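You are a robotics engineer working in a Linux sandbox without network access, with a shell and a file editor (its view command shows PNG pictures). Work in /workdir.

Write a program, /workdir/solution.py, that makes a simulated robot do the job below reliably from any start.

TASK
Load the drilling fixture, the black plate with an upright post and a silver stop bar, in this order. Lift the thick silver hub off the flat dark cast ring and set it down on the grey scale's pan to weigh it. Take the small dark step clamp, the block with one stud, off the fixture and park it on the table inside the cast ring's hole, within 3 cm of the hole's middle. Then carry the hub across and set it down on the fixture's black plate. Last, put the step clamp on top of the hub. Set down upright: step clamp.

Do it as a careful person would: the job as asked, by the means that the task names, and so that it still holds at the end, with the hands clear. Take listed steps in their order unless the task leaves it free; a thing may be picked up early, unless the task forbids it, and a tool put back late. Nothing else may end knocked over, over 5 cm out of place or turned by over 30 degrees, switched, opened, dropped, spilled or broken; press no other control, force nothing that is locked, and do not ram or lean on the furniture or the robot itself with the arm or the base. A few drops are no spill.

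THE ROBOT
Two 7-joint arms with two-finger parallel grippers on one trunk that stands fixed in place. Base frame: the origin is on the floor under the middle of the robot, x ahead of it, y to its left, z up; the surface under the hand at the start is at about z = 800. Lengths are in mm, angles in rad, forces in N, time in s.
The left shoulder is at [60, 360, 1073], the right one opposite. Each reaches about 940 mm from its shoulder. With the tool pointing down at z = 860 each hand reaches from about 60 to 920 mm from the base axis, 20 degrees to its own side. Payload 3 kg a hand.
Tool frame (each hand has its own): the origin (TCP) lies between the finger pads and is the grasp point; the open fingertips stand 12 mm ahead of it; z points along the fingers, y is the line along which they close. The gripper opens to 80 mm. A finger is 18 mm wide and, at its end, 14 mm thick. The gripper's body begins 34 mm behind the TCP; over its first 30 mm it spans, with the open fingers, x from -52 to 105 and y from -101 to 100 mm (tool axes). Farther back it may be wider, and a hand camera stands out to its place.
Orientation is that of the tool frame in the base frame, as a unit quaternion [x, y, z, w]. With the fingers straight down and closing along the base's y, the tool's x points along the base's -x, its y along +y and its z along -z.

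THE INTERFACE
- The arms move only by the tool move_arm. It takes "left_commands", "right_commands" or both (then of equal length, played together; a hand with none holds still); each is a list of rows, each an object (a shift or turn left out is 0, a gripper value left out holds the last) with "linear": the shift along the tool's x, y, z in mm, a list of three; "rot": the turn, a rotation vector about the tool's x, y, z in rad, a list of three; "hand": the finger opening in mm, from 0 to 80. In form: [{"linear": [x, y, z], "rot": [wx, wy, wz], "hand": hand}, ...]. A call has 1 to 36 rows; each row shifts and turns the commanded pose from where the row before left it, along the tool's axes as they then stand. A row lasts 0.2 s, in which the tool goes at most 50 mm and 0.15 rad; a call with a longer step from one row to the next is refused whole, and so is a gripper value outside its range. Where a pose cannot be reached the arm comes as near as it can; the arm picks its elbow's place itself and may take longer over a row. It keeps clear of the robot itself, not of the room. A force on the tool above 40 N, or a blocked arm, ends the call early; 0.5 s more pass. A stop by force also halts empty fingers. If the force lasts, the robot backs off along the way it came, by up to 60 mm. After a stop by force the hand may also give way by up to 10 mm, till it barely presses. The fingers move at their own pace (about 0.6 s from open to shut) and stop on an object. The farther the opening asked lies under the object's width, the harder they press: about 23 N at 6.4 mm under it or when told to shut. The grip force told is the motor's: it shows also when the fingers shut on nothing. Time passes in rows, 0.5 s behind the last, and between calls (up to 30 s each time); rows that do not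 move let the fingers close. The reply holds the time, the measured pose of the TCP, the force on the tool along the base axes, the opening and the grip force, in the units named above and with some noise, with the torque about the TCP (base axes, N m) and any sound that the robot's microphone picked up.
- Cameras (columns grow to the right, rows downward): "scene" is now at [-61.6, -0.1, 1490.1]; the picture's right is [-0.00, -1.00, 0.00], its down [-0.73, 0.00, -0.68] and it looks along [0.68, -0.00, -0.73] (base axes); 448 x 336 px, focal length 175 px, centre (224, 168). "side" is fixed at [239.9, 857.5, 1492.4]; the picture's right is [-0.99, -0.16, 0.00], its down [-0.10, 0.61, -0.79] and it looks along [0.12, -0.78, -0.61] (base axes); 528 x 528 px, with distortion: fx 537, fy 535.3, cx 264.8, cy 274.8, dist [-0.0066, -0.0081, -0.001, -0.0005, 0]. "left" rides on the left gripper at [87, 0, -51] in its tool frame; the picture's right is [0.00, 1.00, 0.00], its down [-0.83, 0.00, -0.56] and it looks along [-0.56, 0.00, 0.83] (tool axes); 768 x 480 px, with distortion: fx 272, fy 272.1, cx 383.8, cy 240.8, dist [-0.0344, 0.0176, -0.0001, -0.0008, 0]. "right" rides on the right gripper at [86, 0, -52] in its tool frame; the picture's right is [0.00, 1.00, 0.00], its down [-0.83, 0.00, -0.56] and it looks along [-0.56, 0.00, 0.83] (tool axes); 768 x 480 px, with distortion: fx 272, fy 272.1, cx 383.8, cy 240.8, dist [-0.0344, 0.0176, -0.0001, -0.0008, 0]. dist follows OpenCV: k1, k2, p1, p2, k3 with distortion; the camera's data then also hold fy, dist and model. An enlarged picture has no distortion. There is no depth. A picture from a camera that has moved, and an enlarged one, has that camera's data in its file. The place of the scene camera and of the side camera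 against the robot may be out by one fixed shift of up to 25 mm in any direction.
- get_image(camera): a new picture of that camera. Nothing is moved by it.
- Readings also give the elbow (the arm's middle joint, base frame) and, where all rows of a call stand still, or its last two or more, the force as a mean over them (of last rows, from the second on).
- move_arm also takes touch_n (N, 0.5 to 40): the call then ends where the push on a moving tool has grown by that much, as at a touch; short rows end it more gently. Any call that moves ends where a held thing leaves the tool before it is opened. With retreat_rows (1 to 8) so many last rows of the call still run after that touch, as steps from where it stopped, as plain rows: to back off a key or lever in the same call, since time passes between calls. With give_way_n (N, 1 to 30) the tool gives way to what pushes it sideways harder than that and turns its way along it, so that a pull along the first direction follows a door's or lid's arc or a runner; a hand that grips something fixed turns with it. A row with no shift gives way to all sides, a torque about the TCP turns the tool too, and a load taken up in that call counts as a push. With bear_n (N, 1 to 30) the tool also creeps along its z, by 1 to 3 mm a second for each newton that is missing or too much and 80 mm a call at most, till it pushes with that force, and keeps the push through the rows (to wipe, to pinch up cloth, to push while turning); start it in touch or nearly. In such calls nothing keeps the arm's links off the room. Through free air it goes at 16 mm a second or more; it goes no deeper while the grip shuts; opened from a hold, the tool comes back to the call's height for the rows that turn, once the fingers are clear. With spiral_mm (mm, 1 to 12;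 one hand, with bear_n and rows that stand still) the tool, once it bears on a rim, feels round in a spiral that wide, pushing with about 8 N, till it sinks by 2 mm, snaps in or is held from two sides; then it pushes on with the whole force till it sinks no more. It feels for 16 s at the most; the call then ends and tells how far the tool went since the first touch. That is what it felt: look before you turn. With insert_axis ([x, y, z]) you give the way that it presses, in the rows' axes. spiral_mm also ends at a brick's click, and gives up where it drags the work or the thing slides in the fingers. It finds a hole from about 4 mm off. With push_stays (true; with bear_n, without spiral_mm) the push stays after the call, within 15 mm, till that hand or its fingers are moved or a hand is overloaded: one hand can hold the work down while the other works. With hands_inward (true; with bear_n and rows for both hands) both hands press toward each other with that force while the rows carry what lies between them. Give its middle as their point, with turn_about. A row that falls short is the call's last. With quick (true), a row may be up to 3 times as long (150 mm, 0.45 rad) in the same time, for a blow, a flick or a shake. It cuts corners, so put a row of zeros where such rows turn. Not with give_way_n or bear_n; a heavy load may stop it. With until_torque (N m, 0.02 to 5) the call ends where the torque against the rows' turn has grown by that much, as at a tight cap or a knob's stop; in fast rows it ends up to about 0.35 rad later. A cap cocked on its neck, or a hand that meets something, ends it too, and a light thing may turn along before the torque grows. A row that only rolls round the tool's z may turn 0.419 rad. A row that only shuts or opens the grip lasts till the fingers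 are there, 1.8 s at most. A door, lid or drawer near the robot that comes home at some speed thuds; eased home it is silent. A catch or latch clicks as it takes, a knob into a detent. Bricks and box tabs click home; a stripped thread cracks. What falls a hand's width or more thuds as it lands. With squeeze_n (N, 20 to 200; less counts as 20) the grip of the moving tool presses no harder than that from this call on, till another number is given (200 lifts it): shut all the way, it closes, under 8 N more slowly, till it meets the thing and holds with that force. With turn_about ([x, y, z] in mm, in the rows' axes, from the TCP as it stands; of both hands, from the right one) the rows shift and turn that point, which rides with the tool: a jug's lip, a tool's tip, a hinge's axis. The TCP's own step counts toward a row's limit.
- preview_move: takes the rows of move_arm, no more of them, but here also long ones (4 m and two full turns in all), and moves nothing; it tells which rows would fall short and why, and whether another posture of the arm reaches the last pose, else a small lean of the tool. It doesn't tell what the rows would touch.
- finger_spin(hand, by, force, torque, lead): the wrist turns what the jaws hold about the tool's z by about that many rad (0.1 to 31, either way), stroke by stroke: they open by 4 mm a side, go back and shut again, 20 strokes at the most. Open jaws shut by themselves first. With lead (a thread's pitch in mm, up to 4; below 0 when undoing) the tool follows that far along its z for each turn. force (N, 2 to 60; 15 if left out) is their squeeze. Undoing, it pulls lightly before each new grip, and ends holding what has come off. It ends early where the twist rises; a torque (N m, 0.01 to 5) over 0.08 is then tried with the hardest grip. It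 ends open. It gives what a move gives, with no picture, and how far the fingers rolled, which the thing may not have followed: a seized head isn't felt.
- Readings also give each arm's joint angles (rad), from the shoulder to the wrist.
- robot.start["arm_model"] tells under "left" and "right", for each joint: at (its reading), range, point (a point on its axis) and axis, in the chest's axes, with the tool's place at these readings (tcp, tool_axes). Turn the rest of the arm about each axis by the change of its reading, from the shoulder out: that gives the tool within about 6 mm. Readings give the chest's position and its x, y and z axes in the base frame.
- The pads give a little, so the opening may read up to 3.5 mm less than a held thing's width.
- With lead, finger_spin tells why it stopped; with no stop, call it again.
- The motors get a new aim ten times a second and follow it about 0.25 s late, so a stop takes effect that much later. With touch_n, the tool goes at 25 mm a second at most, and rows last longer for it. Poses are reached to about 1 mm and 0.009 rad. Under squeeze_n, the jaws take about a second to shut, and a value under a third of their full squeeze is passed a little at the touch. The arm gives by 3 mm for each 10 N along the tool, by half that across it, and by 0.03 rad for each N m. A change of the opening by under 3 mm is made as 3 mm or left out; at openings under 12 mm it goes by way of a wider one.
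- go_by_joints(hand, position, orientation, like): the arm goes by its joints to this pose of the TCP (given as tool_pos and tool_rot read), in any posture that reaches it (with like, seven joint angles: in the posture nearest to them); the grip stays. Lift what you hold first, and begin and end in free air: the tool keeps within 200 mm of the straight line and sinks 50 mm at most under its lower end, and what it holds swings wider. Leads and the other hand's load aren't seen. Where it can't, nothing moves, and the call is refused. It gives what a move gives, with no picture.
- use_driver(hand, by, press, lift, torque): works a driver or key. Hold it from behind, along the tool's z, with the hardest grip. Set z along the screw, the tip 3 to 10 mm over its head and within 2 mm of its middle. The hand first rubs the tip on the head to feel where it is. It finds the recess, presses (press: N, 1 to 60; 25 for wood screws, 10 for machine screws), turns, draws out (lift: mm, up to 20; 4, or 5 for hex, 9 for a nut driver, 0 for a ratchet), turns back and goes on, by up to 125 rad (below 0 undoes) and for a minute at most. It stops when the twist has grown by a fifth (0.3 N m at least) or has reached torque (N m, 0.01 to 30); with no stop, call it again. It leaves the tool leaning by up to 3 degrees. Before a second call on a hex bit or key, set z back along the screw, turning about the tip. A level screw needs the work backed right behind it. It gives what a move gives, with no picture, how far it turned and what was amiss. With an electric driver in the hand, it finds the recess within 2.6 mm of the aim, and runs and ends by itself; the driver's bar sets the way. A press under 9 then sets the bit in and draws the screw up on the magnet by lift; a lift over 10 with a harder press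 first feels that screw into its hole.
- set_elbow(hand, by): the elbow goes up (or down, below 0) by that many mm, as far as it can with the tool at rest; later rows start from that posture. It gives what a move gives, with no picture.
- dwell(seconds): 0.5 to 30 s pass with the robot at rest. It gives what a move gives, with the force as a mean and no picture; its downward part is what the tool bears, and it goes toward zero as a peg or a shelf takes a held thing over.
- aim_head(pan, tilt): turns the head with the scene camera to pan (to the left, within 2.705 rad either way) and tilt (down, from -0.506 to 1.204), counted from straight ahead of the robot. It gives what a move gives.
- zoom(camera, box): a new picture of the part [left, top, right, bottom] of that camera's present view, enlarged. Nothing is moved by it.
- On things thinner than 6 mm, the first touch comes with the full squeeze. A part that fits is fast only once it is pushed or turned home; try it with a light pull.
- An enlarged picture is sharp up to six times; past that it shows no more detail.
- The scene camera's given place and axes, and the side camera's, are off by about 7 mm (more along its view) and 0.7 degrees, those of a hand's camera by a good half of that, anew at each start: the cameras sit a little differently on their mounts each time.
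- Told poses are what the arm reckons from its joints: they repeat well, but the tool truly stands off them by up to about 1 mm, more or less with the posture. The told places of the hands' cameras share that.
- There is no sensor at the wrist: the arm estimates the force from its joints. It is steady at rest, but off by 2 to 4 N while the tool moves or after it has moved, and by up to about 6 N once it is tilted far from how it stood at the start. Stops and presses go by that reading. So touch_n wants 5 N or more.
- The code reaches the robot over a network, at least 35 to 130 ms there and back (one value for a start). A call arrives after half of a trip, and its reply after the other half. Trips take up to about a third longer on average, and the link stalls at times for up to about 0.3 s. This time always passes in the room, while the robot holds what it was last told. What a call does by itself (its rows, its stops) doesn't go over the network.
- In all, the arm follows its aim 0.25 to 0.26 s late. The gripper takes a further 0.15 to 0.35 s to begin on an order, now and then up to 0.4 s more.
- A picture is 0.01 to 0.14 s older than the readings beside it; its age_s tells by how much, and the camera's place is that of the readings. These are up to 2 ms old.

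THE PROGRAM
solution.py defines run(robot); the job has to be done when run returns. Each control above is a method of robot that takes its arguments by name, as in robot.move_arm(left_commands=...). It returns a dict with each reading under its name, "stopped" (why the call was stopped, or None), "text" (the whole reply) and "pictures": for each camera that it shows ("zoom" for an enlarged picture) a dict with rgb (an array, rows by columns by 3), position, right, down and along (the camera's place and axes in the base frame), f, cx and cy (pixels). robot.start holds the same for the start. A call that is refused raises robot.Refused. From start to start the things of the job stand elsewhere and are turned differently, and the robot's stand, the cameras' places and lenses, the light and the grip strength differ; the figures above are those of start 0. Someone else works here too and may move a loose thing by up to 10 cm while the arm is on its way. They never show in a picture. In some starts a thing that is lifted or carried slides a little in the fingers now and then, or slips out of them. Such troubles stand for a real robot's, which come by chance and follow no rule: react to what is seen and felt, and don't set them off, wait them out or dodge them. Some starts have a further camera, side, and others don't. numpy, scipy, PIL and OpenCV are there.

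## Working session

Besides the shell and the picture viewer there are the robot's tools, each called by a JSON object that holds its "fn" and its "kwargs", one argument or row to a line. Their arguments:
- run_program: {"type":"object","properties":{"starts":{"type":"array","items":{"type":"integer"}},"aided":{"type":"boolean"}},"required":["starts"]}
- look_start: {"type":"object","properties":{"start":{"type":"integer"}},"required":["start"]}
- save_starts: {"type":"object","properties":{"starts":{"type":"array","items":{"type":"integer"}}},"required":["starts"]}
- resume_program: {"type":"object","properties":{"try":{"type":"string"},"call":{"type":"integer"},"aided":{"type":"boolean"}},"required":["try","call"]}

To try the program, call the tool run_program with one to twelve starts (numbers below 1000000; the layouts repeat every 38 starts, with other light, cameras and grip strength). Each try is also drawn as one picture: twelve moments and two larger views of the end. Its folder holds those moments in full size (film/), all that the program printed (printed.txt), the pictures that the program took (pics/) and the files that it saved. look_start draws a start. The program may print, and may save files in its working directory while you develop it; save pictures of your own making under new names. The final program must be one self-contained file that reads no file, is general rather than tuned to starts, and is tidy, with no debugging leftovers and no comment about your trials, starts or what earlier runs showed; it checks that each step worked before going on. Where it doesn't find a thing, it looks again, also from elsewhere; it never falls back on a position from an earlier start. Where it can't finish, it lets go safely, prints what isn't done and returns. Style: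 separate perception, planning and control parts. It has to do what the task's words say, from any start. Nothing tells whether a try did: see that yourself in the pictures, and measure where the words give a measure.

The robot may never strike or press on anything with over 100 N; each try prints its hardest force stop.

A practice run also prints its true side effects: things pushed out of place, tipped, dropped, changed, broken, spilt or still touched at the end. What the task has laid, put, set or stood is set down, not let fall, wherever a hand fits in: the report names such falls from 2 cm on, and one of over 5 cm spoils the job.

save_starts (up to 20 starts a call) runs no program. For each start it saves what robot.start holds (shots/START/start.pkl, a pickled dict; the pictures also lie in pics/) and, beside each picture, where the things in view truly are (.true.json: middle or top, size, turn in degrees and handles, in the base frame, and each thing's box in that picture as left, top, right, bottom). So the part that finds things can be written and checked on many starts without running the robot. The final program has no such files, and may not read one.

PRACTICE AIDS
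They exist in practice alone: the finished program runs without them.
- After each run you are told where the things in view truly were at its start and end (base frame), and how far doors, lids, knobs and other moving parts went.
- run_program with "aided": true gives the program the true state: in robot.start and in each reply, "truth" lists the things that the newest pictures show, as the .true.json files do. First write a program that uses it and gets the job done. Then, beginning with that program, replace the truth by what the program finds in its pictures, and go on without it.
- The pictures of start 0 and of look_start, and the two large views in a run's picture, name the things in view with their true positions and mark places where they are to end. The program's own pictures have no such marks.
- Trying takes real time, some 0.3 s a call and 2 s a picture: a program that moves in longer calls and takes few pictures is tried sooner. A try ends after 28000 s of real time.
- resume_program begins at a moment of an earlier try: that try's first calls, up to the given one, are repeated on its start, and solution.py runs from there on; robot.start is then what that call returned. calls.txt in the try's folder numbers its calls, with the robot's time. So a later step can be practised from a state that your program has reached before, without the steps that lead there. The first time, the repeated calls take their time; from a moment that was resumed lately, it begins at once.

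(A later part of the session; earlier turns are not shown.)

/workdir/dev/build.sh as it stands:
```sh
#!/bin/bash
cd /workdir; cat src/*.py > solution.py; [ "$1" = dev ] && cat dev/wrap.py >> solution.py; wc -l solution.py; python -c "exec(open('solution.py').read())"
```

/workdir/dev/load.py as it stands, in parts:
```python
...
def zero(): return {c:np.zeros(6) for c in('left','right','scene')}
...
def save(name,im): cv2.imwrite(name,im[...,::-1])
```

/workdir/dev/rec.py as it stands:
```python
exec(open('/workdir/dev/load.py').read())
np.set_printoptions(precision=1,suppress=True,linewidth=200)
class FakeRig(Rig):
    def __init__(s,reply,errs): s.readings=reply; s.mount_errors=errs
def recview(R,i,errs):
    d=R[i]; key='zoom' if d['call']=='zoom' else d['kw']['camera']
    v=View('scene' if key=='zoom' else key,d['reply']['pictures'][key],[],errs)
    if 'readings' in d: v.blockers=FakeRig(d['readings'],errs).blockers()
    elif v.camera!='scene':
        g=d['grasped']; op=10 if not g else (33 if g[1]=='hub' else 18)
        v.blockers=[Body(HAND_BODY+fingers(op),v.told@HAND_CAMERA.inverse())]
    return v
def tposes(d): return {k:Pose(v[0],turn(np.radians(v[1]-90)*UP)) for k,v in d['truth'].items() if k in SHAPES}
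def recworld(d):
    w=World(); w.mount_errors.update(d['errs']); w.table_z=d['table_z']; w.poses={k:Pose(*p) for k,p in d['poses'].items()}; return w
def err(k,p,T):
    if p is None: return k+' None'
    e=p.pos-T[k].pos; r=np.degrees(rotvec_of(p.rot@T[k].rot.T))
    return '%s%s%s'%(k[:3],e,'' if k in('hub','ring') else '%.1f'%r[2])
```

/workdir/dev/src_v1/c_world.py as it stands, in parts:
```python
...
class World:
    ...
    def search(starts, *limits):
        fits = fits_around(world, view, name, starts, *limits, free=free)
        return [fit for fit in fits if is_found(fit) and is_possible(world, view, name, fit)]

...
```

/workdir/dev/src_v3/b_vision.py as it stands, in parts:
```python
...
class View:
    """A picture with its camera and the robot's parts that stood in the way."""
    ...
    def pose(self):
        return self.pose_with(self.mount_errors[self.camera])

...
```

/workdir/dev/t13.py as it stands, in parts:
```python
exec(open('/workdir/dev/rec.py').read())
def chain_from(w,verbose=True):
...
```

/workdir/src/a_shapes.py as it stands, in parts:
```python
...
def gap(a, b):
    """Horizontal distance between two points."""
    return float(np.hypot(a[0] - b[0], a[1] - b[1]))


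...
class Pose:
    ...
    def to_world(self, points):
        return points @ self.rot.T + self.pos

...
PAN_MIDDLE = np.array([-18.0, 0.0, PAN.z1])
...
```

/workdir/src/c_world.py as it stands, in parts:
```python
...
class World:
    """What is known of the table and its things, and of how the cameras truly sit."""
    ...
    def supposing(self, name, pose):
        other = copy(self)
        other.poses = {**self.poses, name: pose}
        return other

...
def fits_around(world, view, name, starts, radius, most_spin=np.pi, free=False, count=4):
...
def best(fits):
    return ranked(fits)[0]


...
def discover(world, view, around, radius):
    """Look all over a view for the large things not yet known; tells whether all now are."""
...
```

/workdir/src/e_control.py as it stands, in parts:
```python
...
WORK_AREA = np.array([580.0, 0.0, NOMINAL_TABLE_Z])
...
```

```bash
cd /workdir; show(){ grep -v -E "get_image|is_there|zoom|map_table" runs/018_start$1/log.txt | awk '/pic [0-9]/{p=$3;next} {print (/locate/? "#" p:""), $0}' | grep -B$2 -A$3 -E "slipped|not in sight" | cut -c1-170; }; echo == 55; show 55 22 12; echo == 57; show 57 18 12; echo == 54; show 54 10 14; grep -h refuge runs/018*/log.txt
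```

```text
== 55
  222.5   move left 10 [564.6, -28.9, 879.7] F [-2.2, 5.8, 5.0] w 33.0 0.0 8 
  222.5       >> hub (array([564., -29., 825.]), 90.0, 0)
  224.2   move left 1 [563.2, -29.0, 875.9] F [0.8, 1.8, 2.0] w 9.9 0.1  
  225.8   move left 5 [563.5, -28.9, 972.7] F [-1.5, -0.7, -0.6] w 9.9 0.0  
#37  225.8     locate left hub err[ 0.3 -0.6 -0.4] yaw0.0 tilt0.3/0 m0.87 s1.00 0.3s
  229.9   move left 15 [379.2, 497.7, 1182.9] F [-0.2, 1.5, 0.2] w 9.9 0.1  
  229.9 PRINT done: set the hub on the fixture's plate
  229.9 CHOOSE put the clamp on the hub right open 36 yaw 0.00>0.00 lean -0.00>-0.00 room 17.9 True [564.6 -29.6 884.6] tilt 0 1.4s
  235.1   move right 11 [651.6, -219.7, 973.7] F [-1.0, -1.2, 0.2] w 35.8 0.1  
#39  235.1     locate right clamp err[ 1.1 -1.  -2. ] yaw0.4 tilt0.0/0 m0.75 s1.00 1.1s
  240.9   move right 11 [651.7, -219.6, 878.3] F [-0.1, -0.1, 0.8] w 35.8 0.0 10 
#40  240.9     locate right clamp err[ 1.3 -1.  -2. ] yaw0.4 tilt0.0/0 m0.85 s1.00 1.1s
  244.8   move right 6 [651.8, -220.0, 833.0] F [-0.2, -0.6, 0.8] w 35.8 0.0 10 
  246.1   move right 1 [651.8, -219.9, 833.1] F [-0.6, -0.3, 0.6] w 17.9 22.9  
  247.0   move right 1 [651.4, -220.5, 844.7] F [-0.3, -0.2, -5.1] w 17.9 23.0  
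  247.0       >> clamp (array([ 651., -240.,  811.]), 90.0, 0)
#41  247.0     locate_held clamp err[ 1.9 -0.9 -2.2] yaw0.4 tilt1.8/0 m0.86 s0.79 change[ 1.1 -0.3 -0.8] 0.1s
  250.3   move right 10 [692.2, -115.7, 863.2] F [-0.3, -0.4, -4.8] w 17.9 23.2  
  250.3       >> clamp (array([ 692., -135.,  830.]), 90.0, 0)
#42  250.3     locate_held clamp err[ 1.4 -0.9 -2.6] yaw0.5 tilt1.9/0 m0.83 s0.79 change[-0.3  0.2  0.2] 0.1s
  252.2   move right 11 [692.3, -66.1, 862.1] F [-0.6, -1.1, 1.0] w 0.0 18.4  stopped in row 4 (right hand): the held thing left the tool; the commanded pose is now the m
  252.2       >> clamp (array([700., -89., 800.]), 90.0, 0)
  252.2 PRINT put the clamp on the hub: the clamp slipped out of the fingers
  253.4   move right 1 [692.2, -65.8, 862.2] F [-0.7, -1.3, 1.0] w 35.8 0.0  
  255.2   move right 6 [692.0, -66.2, 973.6] F [0.8, -1.6, -0.1] w 35.8 0.2  
#43  255.2     locate right clamp err[ 1.1 -1.7 -2. ] yaw0.8 tilt0.0/0 m0.82 s1.00 0.8s
  259.6   move right 14 [380.3, -499.0, 1180.2] F [1.2, -0.2, -0.1] w 35.8 0.1  
  259.6 CHOOSE put the clamp on the hub right open 36 yaw 0.01>0.01 lean 0.35>0.35 room 20.0 True [564.6 -29.6 884.6] tilt 0 1.5s
  265.7   move right 14 [700.8, -71.5, 971.6] F [-0.2, -0.3, 0.0] w 35.8 0.0  
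#45  265.7     locate right clamp err[ 0.4 -1.9 -2. ] yaw0.7 tilt0.0/0 m0.78 s1.00 0.7s
  271.0   move right 11 [700.5, -71.8, 882.6] F [0.3, -1.5, 0.1] w 35.8 0.1 10 
#46  271.0     locate right clamp err[ 0.  -1.4 -2. ] yaw0.7 tilt0.0/0 m0.81 s0.96 0.6s
  274.5   move right 6 [699.8, -70.3, 835.5] F [0.2, -1.5, 0.4] w 35.8 0.1 10 
  275.7   move right 1 [699.9, -70.3, 835.7] F [0.6, -1.5, 0.6] w 17.9 22.9  
  276.7   move right 1 [700.1, -70.7, 847.5] F [0.1, -0.7, -4.8] w 17.9 22.3  
== 57
  108.8 PRINT done: weigh the hub on the scale
  108.8 CHOOSE park the clamp in the ring's hole right open 36 yaw -0.26>-0.26 lean -0.00>-0.00 room 20.0 True [ 600.6 -213.8  800. ] tilt 0 2.0s
  115.6   move right 14 [502.9, 3.0, 973.0] F [-2.3, 1.6, -0.2] w 36.0 0.1  
#19  115.6     locate right clamp err[ 0.4 -0.5  0. ] yaw0.0 tilt0.0/0 m0.86 s1.00 0.9s
  120.8   move right 8 [500.4, 7.2, 905.6] F [-1.1, 1.3, -0.4] w 36.0 0.0 10 
#20  120.8     locate right clamp err[ 0.4 -0.5  0. ] yaw-0.2 tilt0.0/0 m0.81 s1.00 0.9s
  124.5   move right 6 [500.0, 5.0, 860.4] F [-1.0, 0.3, 2.4] w 36.0 0.0 10 
  125.8   move right 1 [500.0, 5.0, 860.6] F [-0.9, 0.5, 2.8] w 17.7 26.4  
  126.7   move right 1 [500.1, 5.4, 870.1] F [0.3, 2.1, -5.1] w 17.7 26.3  
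  126.7       >> clamp (array([500., -15., 834.]), 90.0, 0)
  126.7       >> clamp (array([499., -15., 836.]), 90.0, 0)
#21  126.7     locate_held clamp err[1.7 0.3 0.1] yaw0.6 tilt2.5/0 m0.81 s0.75 change[ 0.3 -0.6  1.5] 0.1s
  129.6   move right 9 [570.2, -88.0, 875.8] F [0.6, 2.1, 0.4] w 17.5 25.8  
  129.6       >> clamp (array([ 561., -106.,  825.]), 84.0, 0)
#22  129.6     locate_held clamp err[ 1.  -0.3  0.1] yaw0.4 tilt1.5/0 m0.88 s0.88 change[ -8.8   1.8 -16.6] 1.4s
  129.6     refuge [550.  -52.3 825. ] 0.1s
  132.8   move right 6 [559.7, -61.2, 887.7] F [0.2, 0.2, 0.0] w 0.0 20.6  stopped in row 4 (right hand): the held thing left the tool; the commanded pose is now the meas
  132.8       >> clamp (array([ 560., -108.,  823.]), 86.0, 10)
  132.8 PRINT park the clamp in the ring's hole: the clamp slipped out of the fingers
  134.0   move right 1 [559.6, -61.3, 887.6] F [1.1, 0.6, -0.3] w 36.0 0.0  
  134.0       >> clamp (array([ 557., -120.,  821.]), 89.0, 8)
  135.6   move right 5 [559.5, -61.4, 974.9] F [0.0, 1.7, -1.3] w 36.0 0.1  
#23  135.6     locate right clamp err[ 1.6  1.9 -0. ] yaw-0.2 tilt7.7/8 m0.80 s1.00 10.7s
  149.7   move right 13 [380.5, -499.9, 1178.6] F [-0.1, 3.0, 0.1] w 36.0 0.1  
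  149.7 CHOOSE park the clamp in the ring's hole right open 36 yaw -0.02>-0.02 lean -0.01>0.00 room 20.0 True [ 600.6 -213.8  800. ] tilt 0 1.9s
  155.3   move right 12 [558.7, -121.0, 975.6] F [-1.6, 0.1, -0.2] w 36.0 0.1  
#25  155.3     locate right clamp err[ 1.6  3.  -1.5] yaw-0.1 tilt8.4/8 m0.80 s0.96 0.7s
  159.8   move right 9 [559.8, -108.7, 902.2] F [0.0, 0.2, 0.3] w 36.0 0.1 10 
#26  159.8     locate right clamp err[1.6 2.8 0. ] yaw0.1 tilt8.6/8 m0.85 s0.99 1.0s
  163.5   move right 6 [558.9, -103.7, 859.0] F [-1.3, -0.4, -0.8] w 36.0 0.0 10 
  164.9   move right 1 [559.0, -103.7, 859.1] F [-0.5, -0.3, -0.1] w 17.9 26.1  
== 54
  102.3   move right 6 [502.2, 78.3, 974.9] F [0.5, -0.2, -1.7] w 10.4 0.0  
#17  102.3     locate right hub err[ 0.8 -0.2 -0.7] yaw0.0 tilt0.0/0 m0.78 s1.00 0.3s
  106.2   move right 15 [379.9, -500.7, 1179.0] F [0.6, 1.3, 0.2] w 10.4 0.1  
  106.2 PRINT done: weigh the hub on the scale
  106.2 CHOOSE park the clamp in the ring's hole right open 36 yaw -0.25>-0.25 lean -0.00>0.00 room 20.0 True [ 550.3 -382.7  799.3] tilt 0 2.5s
  112.2   move right 10 [450.9, -164.7, 971.4] F [0.0, -0.5, 0.5] w 36.4 0.1  
#19  112.2     locate right clamp err[ 0.1 -0.2 -0.7] yaw-0.1 tilt0.0/0 m0.83 s1.00 0.8s
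  116.5   move right 8 [451.1, -162.8, 905.4] F [0.4, 0.8, 1.5] w 36.4 0.1 10 
  116.5       >> clamp (array([441., -86., 825.]), 92.0, 0)
#20  116.5     locate right clamp None  28.8s
  116.5 PRINT park the clamp in the ring's hole: the clamp is not in sight
  146.7   move right 4 [451.1, -164.0, 974.6] F [0.4, -0.1, -1.4] w 36.4 0.0  
#21  146.7     locate right clamp err[-0.4 -0.7 -0.7] yaw-0.3 tilt0.0/0 m0.73 s0.66 9.2s
  158.6   move right 10 [379.2, -499.2, 1179.5] F [0.5, 1.4, 0.4] w 36.4 0.1  
  158.6 CHOOSE park the clamp in the ring's hole right open 36 yaw 1.34>1.34 lean 0.17>0.17 room 16.1 True [ 550.3 -382.7  799.3] tilt 0 1.4s
  163.8   move right 12 [442.2, -67.1, 974.1] F [-0.4, 0.0, 0.9] w 36.4 0.0  
#23  163.8     locate right clamp err[-0.5  1.  -0.7] yaw0.0 tilt0.0/0 m0.81 s1.00 0.6s
  167.9   move right 8 [440.4, -65.2, 906.4] F [-1.1, -0.3, 1.7] w 36.4 0.0 10 
#24  167.9     locate right clamp err[-0.3  0.  -0.7] yaw-0.4 tilt0.0/0 m0.89 s1.00 0.9s
  171.5   move right 6 [439.9, -65.8, 860.9] F [0.0, -1.2, 1.5] w 36.4 0.1 10 
  172.7   move right 1 [439.9, -65.8, 860.9] F [0.0, -1.1, 1.5] w 17.6 37.0  
  173.6   move right 1 [439.7, -66.0, 873.4] F [0.4, -1.3, -6.0] w 17.6 36.9  
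  173.6       >> clamp (array([440., -86., 838.]), 92.0, 0)
#25  173.6     locate_held clamp err[ 0.2  0.1 -0.6] yaw0.1 tilt1.1/0 m0.84 s0.73 change[-0.4  0.2 -0.3] 0.1s
  176.5   move right 9 [547.1, -67.8, 872.9] F [-0.7, 0.7, -6.0] w 17.6 37.2  
 129.6     refuge [550.  -52.3 825. ] 0.1s
 132.4     refuge [544.6  19.8 825.7] 0.1s
```

```bash
cd /workdir; cp -r src dev/src_v4; dev/build.sh; python - <<'EOF'
import ast,re,collections
s=open('solution.py').read(); t=ast.parse(s)
words=collections.Counter(re.findall(r'[A-Za-z_]\w*',s))
defs=[]
for n in ast.walk(t):
    if isinstance(n,(ast.FunctionDef,ast.ClassDef)): defs.append(n.name)
    if isinstance(n,ast.alias): defs.append(n.asname or n.name)
    if isinstance(n,ast.Name) and isinstance(n.ctx,ast.Store): defs.append(n.id)
    if isinstance(n,ast.arg): defs.append(n.arg)
print('used once:',sorted({d for d in defs if words[d]<2}))
print('long lines:',[i+1 for i,l in enumerate(s.splitlines()) if len(l)>100])
print([l for l in s.splitlines() if re.search(r'truth|open\(|pickle|start \d|trial|debug|TODO|HOOK',l)])
EOF
tail -50 solution.py
```

```text
1495 solution.py
used once: ['__matmul__']
long lines: []
[]
            name = self.transfer.thing
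            if self.is_holding():
                thing = Body(SHAPES[name], self.world.poses[name])
                self.lower(max(thing.bottom - self.world.rest_height(name, thing.pose), 0.0))
            self.release()
        for hand in SIDES:
            self.rise(hand)

    # ---- The steps ----

    def work(self, step):
        """Do one step; it counts once the thing has been set down and is seen in its place."""
        futile = []
        for _ in range(ATTEMPTS):
            before, set_down = self.world.poses[step.thing], False
            transfer = self.choose(step, futile)
            try:
                self.pick(transfer)
                self.deliver(step)
                set_down = True
            except Mishap as mishap:
                print(f"{step.words}: {mishap}")
                self.let_go()
            self.find(step.thing, [self.rig.look(transfer.hand)])
            self.review()
            if set_down and step.is_done(self.world):
                return
            unmoved = before.distance_to(self.world.poses[step.thing]) < 8
            futile = futile + [transfer] if unmoved else []
        raise Stuck(f"too many attempts to {step.words}")


def run(robot):
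    job, todo = Job(robot), list(STEPS)
    try:
        job.survey()
        for _ in range(ROUNDS):
            while todo:
                job.work(todo[0])
                print("done:", todo.pop(0).words)
            if all(step.is_done(job.world) for step in STEPS[2:]):
                return
            todo = list(STEPS[1:])    # the hub has left its seat: clear it and load it again
    except Exception as reason:       # whatever went wrong, nothing is left hanging in a hand
        print("giving up:", reason)
        with suppress(Mishap, robot.Refused):
            job.let_go()
            job.park_both()
    for step in todo:
        print("not done:", step.words)
```

{"fn": "run_program", "kwargs": {
  "starts": [1001,1002,1003,1004,1005,1006,1007,1008,1009,1010,1011,1012],
  "aided": false
}}

```text
start 1001: the program ran to its end; ended at 231 s after 109 calls; force stops 0; side effects: none; picture: runs/019_start1001/film.png
truly, at the start (base frame, mm): aluminium hub middle [550.0, -278.0, 846.0], turned 90.0 degrees; parts scale pan top [502.0, 182.0, 818.0], turned 90.0 degrees; step clamp middle [450.0, -78.0, 850.0], turned 90.0 degrees; long wooden table top [600.0, 25.0, 800.0], turned 90.0 degrees; drilling fixture middle [440.0, -48.0, 870.0], turned 90.0 degrees; cast ring blank middle [550.0, -278.0, 808.0], turned 90.0 degrees; spare chuck jaw middle [750.0, -48.0, 820.0], turned 90.0 degrees; parts scale middle [520.0, 182.0, 809.0], turned 90.0 degrees; parts scale tare button middle [606.0, 237.0, 819.0], slid to -0.0 (shut 0.0, open 2.0)
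truly, at the end (base frame, mm): aluminium hub middle [466.0, -67.0, 855.0], turned 90.0 degrees; parts scale pan top [502.0, 182.0, 818.0], turned 90.0 degrees; step clamp middle [465.0, -67.0, 910.0], turned 90.0 degrees; long wooden table top [600.0, 25.0, 800.0], turned 90.0 degrees; drilling fixture middle [440.0, -48.0, 870.0], turned 90.0 degrees
truly, parts that move: parts scale tare button slides from 0 (shut) to 2 (open) mm: -0 at the start, -0 to -0 on the way, -0 at the end
done: weigh the hub on the scale
done: park the clamp in the ring's hole
done: set the hub on the fixture's plate
done: put the clamp on the hub

start 1002: the program ran to its end; ended at 222 s after 107 calls; force stops 0; side effects: none; picture: runs/019_start1002/film.png
truly, at the start (base frame, mm): aluminium hub middle [600.0, -294.0, 846.0], turned 90.0 degrees; parts scale pan top [552.0, 166.0, 818.0], turned 90.0 degrees; step clamp middle [500.0, -94.0, 850.0], turned 90.0 degrees; long wooden table top [650.0, 75.0, 800.0], turned 90.0 degrees; drilling fixture middle [490.0, -64.0, 870.0], turned 90.0 degrees; parts scale tare button middle [656.0, 221.0, 819.0], slid to -0.0 (shut 0.0, open 2.0); parts scale middle [570.0, 166.0, 809.0], turned 90.0 degrees; spare chuck jaw middle [800.0, -64.0, 820.0], turned 90.0 degrees; cast ring blank middle [600.0, -294.0, 808.0], turned 90.0 degrees
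truly, at the end (base frame, mm): aluminium hub middle [516.0, -83.0, 855.0], turned 90.0 degrees; parts scale pan top [552.0, 166.0, 818.0], turned 90.0 degrees; step clamp middle [515.0, -83.0, 910.0], turned 90.0 degrees; long wooden table top [650.0, 75.0, 800.0], turned 90.0 degrees; drilling fixture middle [490.0, -64.0, 870.0], turned 90.0 degrees
truly, parts that move: parts scale tare button slides from 0 (shut) to 2 (open) mm: -0 at the start, -0 to -0 on the way, -0 at the end
done: weigh the hub on the scale
done: park the clamp in the ring's hole
done: set the hub on the fixture's plate
done: put the clamp on the hub

start 1003: the program ran to its end; ended at 260 s after 127 calls; force stops 0; side effects: none; picture: runs/019_start1003/film.png
truly, at the start (base frame, mm): aluminium hub middle [550.0, -235.0, 846.0], turned 90.0 degrees; parts scale pan top [502.0, 225.0, 818.0], turned 90.0 degrees; step clamp middle [450.0, -35.0, 850.0], turned 90.0 degrees; long wooden table top [600.0, 75.0, 800.0], turned 90.0 degrees; drilling fixture middle [440.0, -5.0, 870.0], turned 90.0 degrees; parts scale middle [520.0, 225.0, 809.0], turned 90.0 degrees; parts scale tare button middle [606.0, 280.0, 819.0], slid to -0.0 (shut 0.0, open 2.0); cast ring blank middle [550.0, -235.0, 808.0], turned 90.0 degrees; spare chuck jaw middle [750.0, -5.0, 820.0], turned 90.0 degrees
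truly, at the end (base frame, mm): aluminium hub middle [466.0, -26.0, 855.0], turned 90.0 degrees; parts scale pan top [502.0, 225.0, 818.0], turned 90.0 degrees; step clamp middle [465.0, -24.0, 910.0], turned 90.0 degrees; long wooden table top [600.0, 75.0, 800.0], turned 90.0 degrees; drilling fixture middle [440.0, -5.0, 870.0], turned 90.0 degrees
truly, parts that move: parts scale tare button slides from 0 (shut) to 2 (open) mm: -0 at the start, -0 to -0 on the way, -0 at the end
done: weigh the hub on the scale
done: park the clamp in the ring's hole
done: set the hub on the fixture's plate
done: put the clamp on the hub

start 1004: the program ran to its end; ended at 205 s after 107 calls; force stops 0; side effects: none; picture: runs/019_start1004/film.png
truly, at the start (base frame, mm): aluminium hub middle [550.0, -383.0, 846.0], turned 90.0 degrees; parts scale pan top [502.0, 77.0, 818.0], turned 90.0 degrees; step clamp middle [450.0, -183.0, 850.0], turned 90.0 degrees; long wooden table top [600.0, 25.0, 800.0], turned 90.0 degrees; drilling fixture middle [440.0, -153.0, 870.0], turned 90.0 degrees; parts scale middle [520.0, 77.0, 809.0], turned 90.0 degrees; parts scale tare button middle [606.0, 132.0, 819.0], slid to -0.0 (shut 0.0, open 2.0); cast ring blank middle [550.0, -383.0, 808.0], turned 90.0 degrees
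truly, at the end (base frame, mm): aluminium hub middle [465.0, -172.0, 855.0], turned 90.0 degrees; parts scale pan top [502.0, 77.0, 818.0], turned 90.0 degrees; step clamp middle [464.0, -171.0, 910.0], turned 90.0 degrees; long wooden table top [600.0, 25.0, 800.0], turned 90.0 degrees; drilling fixture middle [440.0, -153.0, 870.0], turned 90.0 degrees; cast ring blank middle [550.0, -383.0, 808.0], turned 90.0 degrees
truly, parts that move: parts scale tare button slides from 0 (shut) to 2 (open) mm: -0 at the start, -0 to -0 on the way, -0 at the end
done: weigh the hub on the scale
done: park the clamp in the ring's hole
done: set the hub on the fixture's plate
done: put the clamp on the hub

start 1005: the program ran to its end; ended at 253 s after 123 calls; force stops 0; side effects: none; picture: runs/019_start1005/film.png
truly, at the start (base frame, mm): aluminium hub middle [650.0, -240.0, 846.0], turned 90.0 degrees; parts scale pan top [602.0, 220.0, 818.0], turned 90.0 degrees; step clamp middle [550.0, -40.0, 850.0], turned 90.0 degrees; long wooden table top [700.0, 75.0, 800.0], turned 90.0 degrees; drilling fixture middle [540.0, -10.0, 870.0], turned 90.0 degrees; parts scale middle [620.0, 220.0, 809.0], turned 90.0 degrees; parts scale tare button middle [706.0, 275.0, 819.0], slid to -0.0 (shut 0.0, open 2.0); cast ring blank middle [650.0, -240.0, 808.0], turned 90.0 degrees; spare chuck jaw middle [850.0, -10.0, 820.0], turned 90.0 degrees
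truly, at the end (base frame, mm): aluminium hub middle [566.0, -29.0, 855.0], turned 90.0 degrees; parts scale pan top [602.0, 220.0, 818.0], turned 90.0 degrees; step clamp middle [565.0, -30.0, 910.0], turned 90.0 degrees; long wooden table top [700.0, 75.0, 800.0], turned 90.0 degrees; drilling fixture middle [540.0, -10.0, 870.0], turned 90.0 degrees
truly, parts that move: parts scale tare button slides from 0 (shut) to 2 (open) mm: -0 at the start, -0 to -0 on the way, -0 at the end
done: weigh the hub on the scale
done: park the clamp in the ring's hole
done: set the hub on the fixture's plate
done: put the clamp on the hub

start 1006: the program ran to its end; ended at 228 s after 111 calls; force stops 0; side effects: none; picture: runs/019_start1006/film.png
truly, at the start (base frame, mm): aluminium hub middle [650.0, -403.0, 846.0], turned 90.0 degrees; parts scale pan top [602.0, 57.0, 818.0], turned 90.0 degrees; step clamp middle [550.0, -203.0, 850.0], turned 90.0 degrees; long wooden table top [700.0, 25.0, 800.0], turned 90.0 degrees; drilling fixture middle [540.0, -173.0, 870.0], turned 90.0 degrees; parts scale middle [620.0, 57.0, 809.0], turned 90.0 degrees; cast ring blank middle [650.0, -403.0, 808.0], turned 90.0 degrees; parts scale tare button middle [706.0, 112.0, 819.0], slid to -0.0 (shut 0.0, open 2.0)
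truly, at the end (base frame, mm): aluminium hub middle [565.0, -191.0, 855.0], turned 90.0 degrees; parts scale pan top [602.0, 57.0, 818.0], turned 90.0 degrees; step clamp middle [565.0, -191.0, 910.0], turned 90.0 degrees; long wooden table top [700.0, 25.0, 800.0], turned 90.0 degrees; drilling fixture middle [540.0, -173.0, 870.0], turned 90.0 degrees
truly, parts that move: parts scale tare button slides from 0 (shut) to 2 (open) mm: -0 at the start, -0 to -0 on the way, -0 at the end
done: weigh the hub on the scale
done: park the clamp in the ring's hole
done: set the hub on the fixture's plate
done: put the clamp on the hub

start 1007: the program ran to its end; ended at 244 s after 114 calls; force stops 0; side effects: none; picture: runs/019_start1007/film.png
truly, at the start (base frame, mm): aluminium hub middle [600.0, -214.0, 846.0], turned 90.0 degrees; parts scale pan top [552.0, 246.0, 818.0], turned 90.0 degrees; step clamp middle [500.0, -14.0, 850.0], turned 90.0 degrees; long wooden table top [650.0, -25.0, 800.0], turned 90.0 degrees; drilling fixture middle [490.0, 16.0, 870.0], turned 90.0 degrees; parts scale tare button middle [656.0, 301.0, 819.0], slid to -0.0 (shut 0.0, open 2.0); parts scale middle [570.0, 246.0, 809.0], turned 90.0 degrees; spare chuck jaw middle [800.0, 16.0, 820.0], turned 90.0 degrees; cast ring blank middle [600.0, -214.0, 808.0], turned 90.0 degrees
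truly, at the end (base frame, mm): aluminium hub middle [514.0, -4.0, 855.0], turned 90.0 degrees; parts scale pan top [552.0, 246.0, 818.0], turned 90.0 degrees; step clamp middle [514.0, -4.0, 910.0], turned 88.0 degrees; long wooden table top [650.0, -25.0, 800.0], turned 90.0 degrees; drilling fixture middle [490.0, 16.0, 870.0], turned 90.0 degrees
truly, parts that move: parts scale tare button slides from 0 (shut) to 2 (open) mm: -0 at the start, -0 to -0 on the way, -0 at the end
done: weigh the hub on the scale
park the clamp in the ring's hole: the clamp is not where it was
done: park the clamp in the ring's hole
done: set the hub on the fixture's plate
done: put the clamp on the hub

start 1008: the program ran to its end; ended at 248 s after 116 calls; force stops 0; side effects: none; picture: runs/019_start1008/film.png
truly, at the start (base frame, mm): aluminium hub middle [550.0, -200.0, 846.0], turned 90.0 degrees; parts scale pan top [502.0, 260.0, 818.0], turned 90.0 degrees; step clamp middle [450.0, 0.0, 850.0], turned 90.0 degrees; long wooden table top [600.0, 75.0, 800.0], turned 90.0 degrees; drilling fixture middle [440.0, 30.0, 870.0], turned 90.0 degrees; cast ring blank middle [550.0, -200.0, 808.0], turned 90.0 degrees; parts scale middle [520.0, 260.0, 809.0], turned 90.0 degrees; parts scale tare button middle [606.0, 315.0, 819.0], slid to -0.0 (shut 0.0, open 2.0); spare chuck jaw middle [750.0, 30.0, 820.0], turned 90.0 degrees
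truly, at the end (base frame, mm): aluminium hub middle [465.0, 11.0, 855.0], turned 90.0 degrees; parts scale pan top [502.0, 260.0, 818.0], turned 90.0 degrees; step clamp middle [464.0, 12.0, 910.0], turned 90.0 degrees; long wooden table top [600.0, 75.0, 800.0], turned 90.0 degrees; drilling fixture middle [440.0, 30.0, 870.0], turned 90.0 degrees
truly, parts that move: parts scale tare button slides from 0 (shut) to 2 (open) mm: -0 at the start, -0 to -0 on the way, -0 at the end
done: weigh the hub on the scale
park the clamp in the ring's hole: the clamp is not where it was
done: park the clamp in the ring's hole
done: set the hub on the fixture's plate
done: put the clamp on the hub

start 1009: the program ran to its end; ended at 229 s after 107 calls; force stops 0; side effects: none; picture: runs/019_start1009/film.png
truly, at the start (base frame, mm): aluminium hub middle [600.0, -143.0, 846.0], turned 90.0 degrees; parts scale pan top [552.0, 317.0, 818.0], turned 90.0 degrees; step clamp middle [500.0, 57.0, 850.0], turned 90.0 degrees; long wooden table top [650.0, -25.0, 800.0], turned 90.0 degrees; drilling fixture middle [490.0, 87.0, 870.0], turned 90.0 degrees; parts scale middle [570.0, 317.0, 809.0], turned 90.0 degrees; parts scale tare button middle [656.0, 372.0, 819.0], slid to -0.0 (shut 0.0, open 2.0); cast ring blank middle [600.0, -143.0, 808.0], turned 90.0 degrees; spare chuck jaw middle [800.0, 87.0, 820.0], turned 90.0 degrees
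truly, at the end (base frame, mm): aluminium hub middle [514.0, 69.0, 855.0], turned 90.0 degrees; parts scale pan top [552.0, 317.0, 818.0], turned 90.0 degrees; step clamp middle [512.0, 69.0, 910.0], turned 90.0 degrees; long wooden table top [650.0, -25.0, 800.0], turned 90.0 degrees; drilling fixture middle [490.0, 87.0, 870.0], turned 90.0 degrees
truly, parts that move: parts scale tare button slides from 0 (shut) to 2 (open) mm: -0 at the start, -0 to -0 on the way, -0 at the end
done: weigh the hub on the scale
done: park the clamp in the ring's hole
done: set the hub on the fixture's plate
done: put the clamp on the hub

start 1010: the program ran to its end; ended at 250 s after 122 calls; force stops 0; side effects: none; picture: runs/019_start1010/film.png
truly, at the start (base frame, mm): aluminium hub middle [550.0, -317.0, 846.0], turned 90.0 degrees; parts scale pan top [502.0, 143.0, 818.0], turned 90.0 degrees; step clamp middle [450.0, -117.0, 850.0], turned 90.0 degrees; long wooden table top [600.0, 25.0, 800.0], turned 90.0 degrees; drilling fixture middle [440.0, -87.0, 870.0], turned 90.0 degrees; parts scale middle [520.0, 143.0, 809.0], turned 90.0 degrees; parts scale tare button middle [606.0, 198.0, 819.0], slid to -0.0 (shut 0.0, open 2.0); spare chuck jaw middle [750.0, -87.0, 820.0], turned 90.0 degrees; cast ring blank middle [550.0, -317.0, 808.0], turned 90.0 degrees
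truly, at the end (base frame, mm): aluminium hub middle [464.0, -107.0, 855.0], turned 90.0 degrees; parts scale pan top [502.0, 143.0, 818.0], turned 90.0 degrees; step clamp middle [465.0, -108.0, 910.0], turned 84.0 degrees; long wooden table top [600.0, 25.0, 800.0], turned 90.0 degrees; drilling fixture middle [440.0, -87.0, 870.0], turned 90.0 degrees; cast ring blank middle [550.0, -317.0, 808.0], turned 90.0 degrees
truly, parts that move: parts scale tare button slides from 0 (shut) to 2 (open) mm: -0 at the start, -0 to -0 on the way, -0 at the end
done: weigh the hub on the scale
done: park the clamp in the ring's hole
done: set the hub on the fixture's plate
done: put the clamp on the hub

start 1011: the program ran to its end; ended at 216 s after 107 calls; force stops 0; side effects: none; picture: runs/019_start1011/film.png
truly, at the start (base frame, mm): aluminium hub middle [533.0, -205.0, 846.0], turned 90.0 degrees; parts scale pan top [485.0, 255.0, 818.0], turned 90.0 degrees; step clamp middle [433.0, -5.0, 850.0], turned 90.0 degrees; long wooden table top [650.0, 25.0, 800.0], turned 90.0 degrees; drilling fixture middle [423.0, 25.0, 870.0], turned 90.0 degrees; parts scale middle [503.0, 255.0, 809.0], turned 90.0 degrees; parts scale tare button middle [589.0, 310.0, 819.0], slid to -0.0 (shut 0.0, open 2.0); spare chuck jaw middle [733.0, 25.0, 820.0], turned 90.0 degrees; cast ring blank middle [533.0, -205.0, 808.0], turned 90.0 degrees
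truly, at the end (base frame, mm): aluminium hub middle [448.0, 6.0, 855.0], turned 90.0 degrees; parts scale pan top [485.0, 255.0, 818.0], turned 90.0 degrees; step clamp middle [447.0, 7.0, 910.0], turned 90.0 degrees; long wooden table top [650.0, 25.0, 800.0], turned 90.0 degrees; drilling fixture middle [423.0, 25.0, 870.0], turned 90.0 degrees
truly, parts that move: parts scale tare button slides from 0 (shut) to 2 (open) mm: -0 at the start, -0 to -0 on the way, -0 at the end
done: weigh the hub on the scale
done: park the clamp in the ring's hole
done: set the hub on the fixture's plate
done: put the clamp on the hub

start 1012: the program ran to its end; ended at 227 s after 105 calls; force stops 0; side effects: none; picture: runs/019_start1012/film.png
truly, at the start (base frame, mm): aluminium hub middle [650.0, -137.0, 846.0], turned 90.0 degrees; parts scale pan top [602.0, 323.0, 818.0], turned 90.0 degrees; step clamp middle [550.0, 63.0, 850.0], turned 90.0 degrees; long wooden table top [700.0, 25.0, 800.0], turned 90.0 degrees; drilling fixture middle [540.0, 93.0, 870.0], turned 90.0 degrees; cast ring blank middle [650.0, -137.0, 808.0], turned 90.0 degrees; parts scale middle [620.0, 323.0, 809.0], turned 90.0 degrees
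truly, at the end (base frame, mm): aluminium hub middle [565.0, 74.0, 855.0], turned 90.0 degrees; parts scale pan top [602.0, 323.0, 818.0], turned 90.0 degrees; step clamp middle [564.0, 75.0, 910.0], turned 89.0 degrees; long wooden table top [700.0, 25.0, 800.0], turned 90.0 degrees; drilling fixture middle [540.0, 93.0, 870.0], turned 90.0 degrees
truly, parts that move: parts scale tare button slides from 0 (shut) to 2 (open) mm: -0 at the start, -0 to -0 on the way, -0 at the end
done: weigh the hub on the scale
done: park the clamp in the ring's hole
done: set the hub on the fixture's plate
done: put the clamp on the hub
```

View /workdir/runs/019_start1010/film.png

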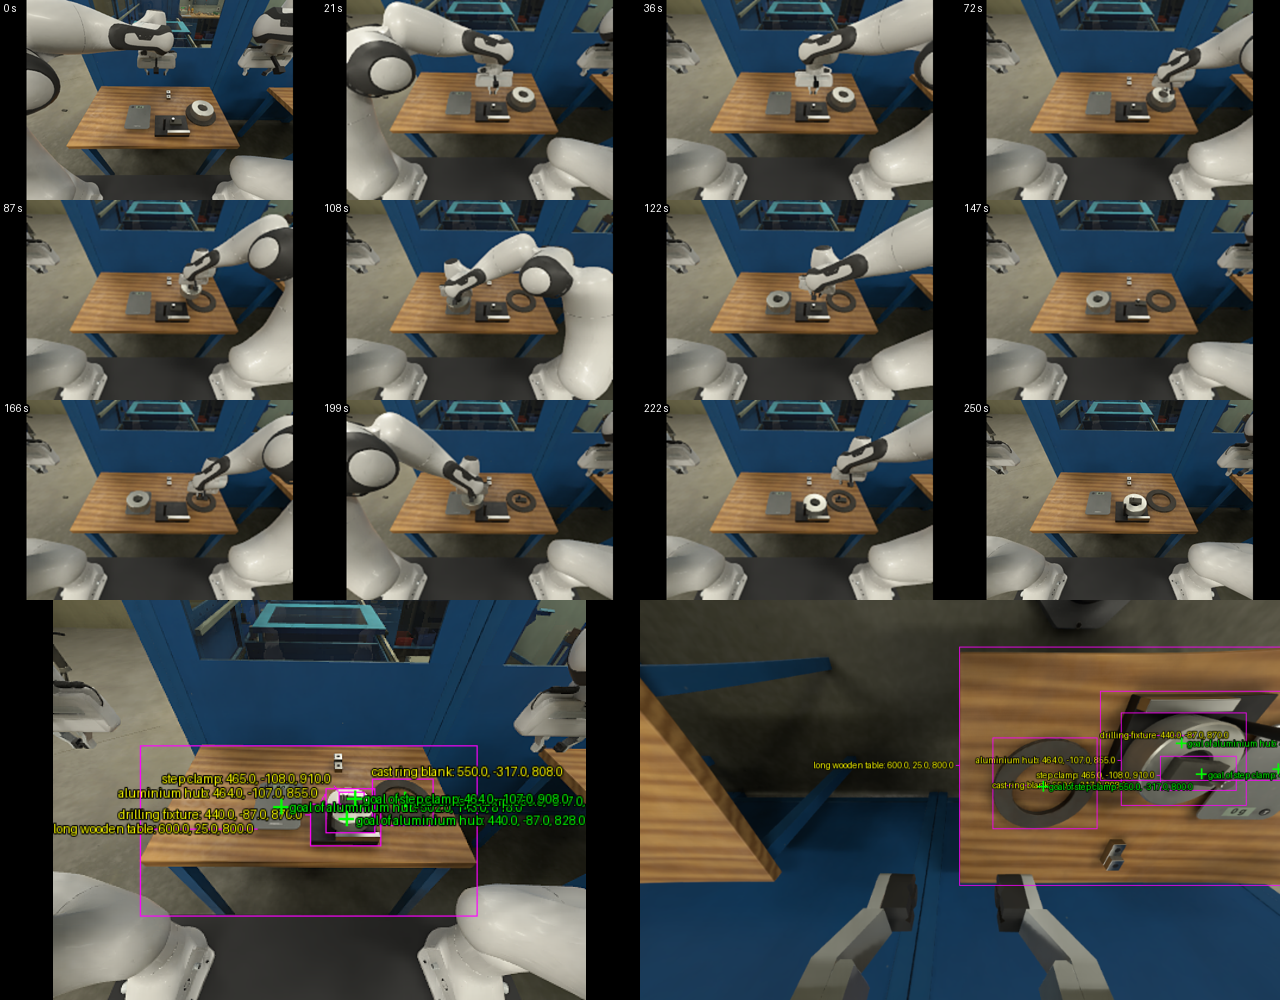

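```bash
cd /workdir; ls runs/019_start1010 runs/019_start1010/pics | head -70 | tr '\n' ' '; echo; cat runs/019_start1010/pics/*zoom*.json | head -c 600; echo; head -c 1500 runs/019_start1010/calls.txt; for s in 1003 1010; do echo; echo == $s; grep -n -E "zoom" runs/019_start$s/calls.txt | cut -c1-120; done
```

```text
runs/019_start1010: calls.txt film film.png pics printed.txt solution.py  runs/019_start1010/pics: 000_left.json 000_left.png 000_right.json 000_right.png 000_scene.json 000_scene.png 000_side.json 000_side.png 005_scene.json 005_scene.png 006_zoom.json 006_zoom.png 009_left.json 009_left.png 011_left.json 011_left.png 014_left.json 014_left.png 018_right.json 018_right.png 020_right.json 020_right.png 023_right.json 023_right.png 026_zoom.json 026_zoom.png 029_right.json 029_right.png 032_right.json 032_right.png 037_right.json 037_right.png 040_right.json 040_right.png 042_right.json 042_right.png 045_right.json 045_right.png 048_right.json 048_right.png 050_right.json 050_right.png 055_right.json 055_right.png 058_zoom.json 058_zoom.png 062_right.json 062_right.png 064_right.json 064_right.png 069_right.json 069_right.png 071_right.json 071_right.png 074_right.json 074_right.png 078_right.json 078_right.png 081_zoom.json 081_zoom.png 084_right.json 
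{"position": [-64.6, -0.1, 1486.1], "right": [-0.0011, -1.0, 0.0], "down": [-0.7573, 0.0009, -0.653], "along": [0.653, -0.0007, -0.7573], "f": 366.6, "cx": 224.9, "cy": 185.2, "age_s": 0.034}{"position": [-64.7, -0.0, 1486.1], "right": [-0.0012, -1.0, 0.0001], "down": [-0.7573, 0.0009, -0.6531], "along": [0.6531, -0.0009, -0.7573], "f": 413.5, "cx": 165.7, "cy": 172.1, "age_s": 0.024}{"position": [-64.6, 0.1, 1486.1], "right": [-0.0012, -1.0, 0.0001], "down": [-0.7573, 0.0009, -0.653], "along": [0.653, -0.0009, -0.7573], "f": 404.2, "cx": 207.0, "cy": 170.0, "age_s": 0.042}{"position": [-64.7,
1 1.4 s move_arm
2 5.3 s move_arm
3 6.4 s aim_head
4 6.5 s get_image
5 6.5 s zoom
6 20.7 s move_arm
7 20.8 s get_image
8 24.5 s move_arm
9 24.6 s get_image
10 29.7 s move_arm
11 29.8 s get_image
12 33.0 s move_arm
13 35.9 s move_arm
14 36.0 s get_image
15 39.2 s move_arm
16 39.3 s get_image
17 43.7 s move_arm
18 43.7 s get_image
19 63.7 s move_arm
20 63.8 s zoom
21 64.7 s preview_move
22 67.6 s move_arm
23 67.7 s get_image
24 71.9 s move_arm
25 72.0 s get_image
26 75.0 s move_arm
27 80.6 s move_arm
28 82.0 s move_arm
29 82.1 s get_image
30 86.6 s move_arm
31 86.7 s get_image
32 90.7 s move_arm
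33 90.7 s get_image
34 94.9 s move_arm
35 94.9 s get_image
36 101.3 s move_arm
37 101.4 s get_image
38 105.7 s move_arm
39 105.7 s get_image
40 108.4 s move_arm
41 109.7 s move_arm
42 111.5 s move_arm
43 111.5 s get_image
44 116.0 s move_arm
45 116.0 s zoom
46 119.4 s preview_move
47 122.4 s move_arm
48 122.4 s get_image
49 126.6 s move_arm
50 126.7 s get_image
51 130.2 s move_arm
52 131.3 s move_arm
53 132.1 s move_arm
54 132.1 s get_image
55 134.9 s move_arm
56 135.0 s get_image
57 138.4 s move_arm
58 138.5 s get_image
59 140.8 s move_arm
60 141.9 s move_arm
61 143.7 s move_arm
62 143.7 s get_image
63 147.2 s move_arm
64 147.3 s zoom
65 149.3 s preview_move
66 152.1 s move_arm
67 152.1 s get_image
68 156.0 s move_arm
69 156.1 s get_image
70 159.2 s move_arm
71 160.4 s move_arm
72 161.1 s move_arm
73 161.2 s get_image
74 165.8 s move_arm
75 165.9 s get_image
76 167.4 s move_arm
77 169.
== 1003
5:5 5.8 s zoom
20:20 63.0 s zoom
45:45 121.9 s zoom
65:65 153.4 s zoom
86:86 191.1 s zoom
108:108 225.6 s zoom
127:127 259.6 s zoom

== 1010
5:5 6.5 s zoom
20:20 63.8 s zoom
45:45 116.0 s zoom
64:64 147.3 s zoom
82:82 176.0 s zoom
103:103 216.2 s zoom
122:122 249.9 s zoom
```

```bash
cd /workdir; cat > dev/t14.py <<'EOF'
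exec(open('/workdir/dev/rec.py').read())
import json
from PIL import Image
ims=[]
for d in sorted(glob.glob('runs/%s_start*'%sys.argv[1])):
    zs=sorted(glob.glob(d+'/pics/*_zoom.png')); got=None
    def view(z):
        p=json.load(open(z[:-3]+'json')); p['rgb']=np.array(Image.open(z).convert('RGB')); return View('scene',p,[],zero()),p['rgb']
    w=World(); v,_=view(zs[0]); discover(w,v,WORK_AREA,520)
    for z in zs[2:]:
        v,rgb=view(z)
        try: r=best(fits_around(w.supposing('hub',Pose(np.zeros(3))),v,'ring',[w.poses['ring']],25,count=2))
        except KeyError: break
        w2=World(); w2.poses={'ring':r.pose}
        c=best(fits_around(w2,v,'clamp',[r.pose],40,count=4))
        h=best(fits_around(World(),v,'hub',[Pose(w.poses['scale'].to_world(PAN_MIDDLE))],40,count=2))
        if c.match>0.6 and h.match>0.6:
            got=rgb; print(d,'clamp to ring middle %.1f mm (m%.2f), hub to pan middle %.1f mm (m%.2f)'%(gap(c.pose.pos,r.pose.pos),c.match,gap(h.pose.pos,w.poses['scale'].to_world(PAN_MIDDLE)),h.match),len(zs),'zooms',flush=True); break
    if got is None: print(d,'not measured'); got=rgb
    ims.append(cv2.putText(cv2.resize(got,(448,336))[50:290].copy(),d.split('start')[1],(5,20),0,0.7,(255,255,0),2))
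ims+=[ims[0]*0]*(-len(ims)%3)
save('m1.png',np.vstack([np.hstack(ims[k:k+3]) for k in range(0,len(ims),3)]))
EOF
python dev/t14.py 019
```

```text
Traceback (most recent call last):
  File "/workdir/dev/t14.py", line 9, in <module>
    w=World(); v,_=view(zs[0]); discover(w,v,WORK_AREA,520)
                                ~~~~~~~~^^^^^^^^^^^^^^^^^^^
  File "<string>", line 666, in discover
  File "<string>", line 570, in fits_around
  File "<string>", line 449, in search_poses
  File "<string>", line 311, in from_above
ValueError: cannot reshape array of size 1 into shape (228,228)
```

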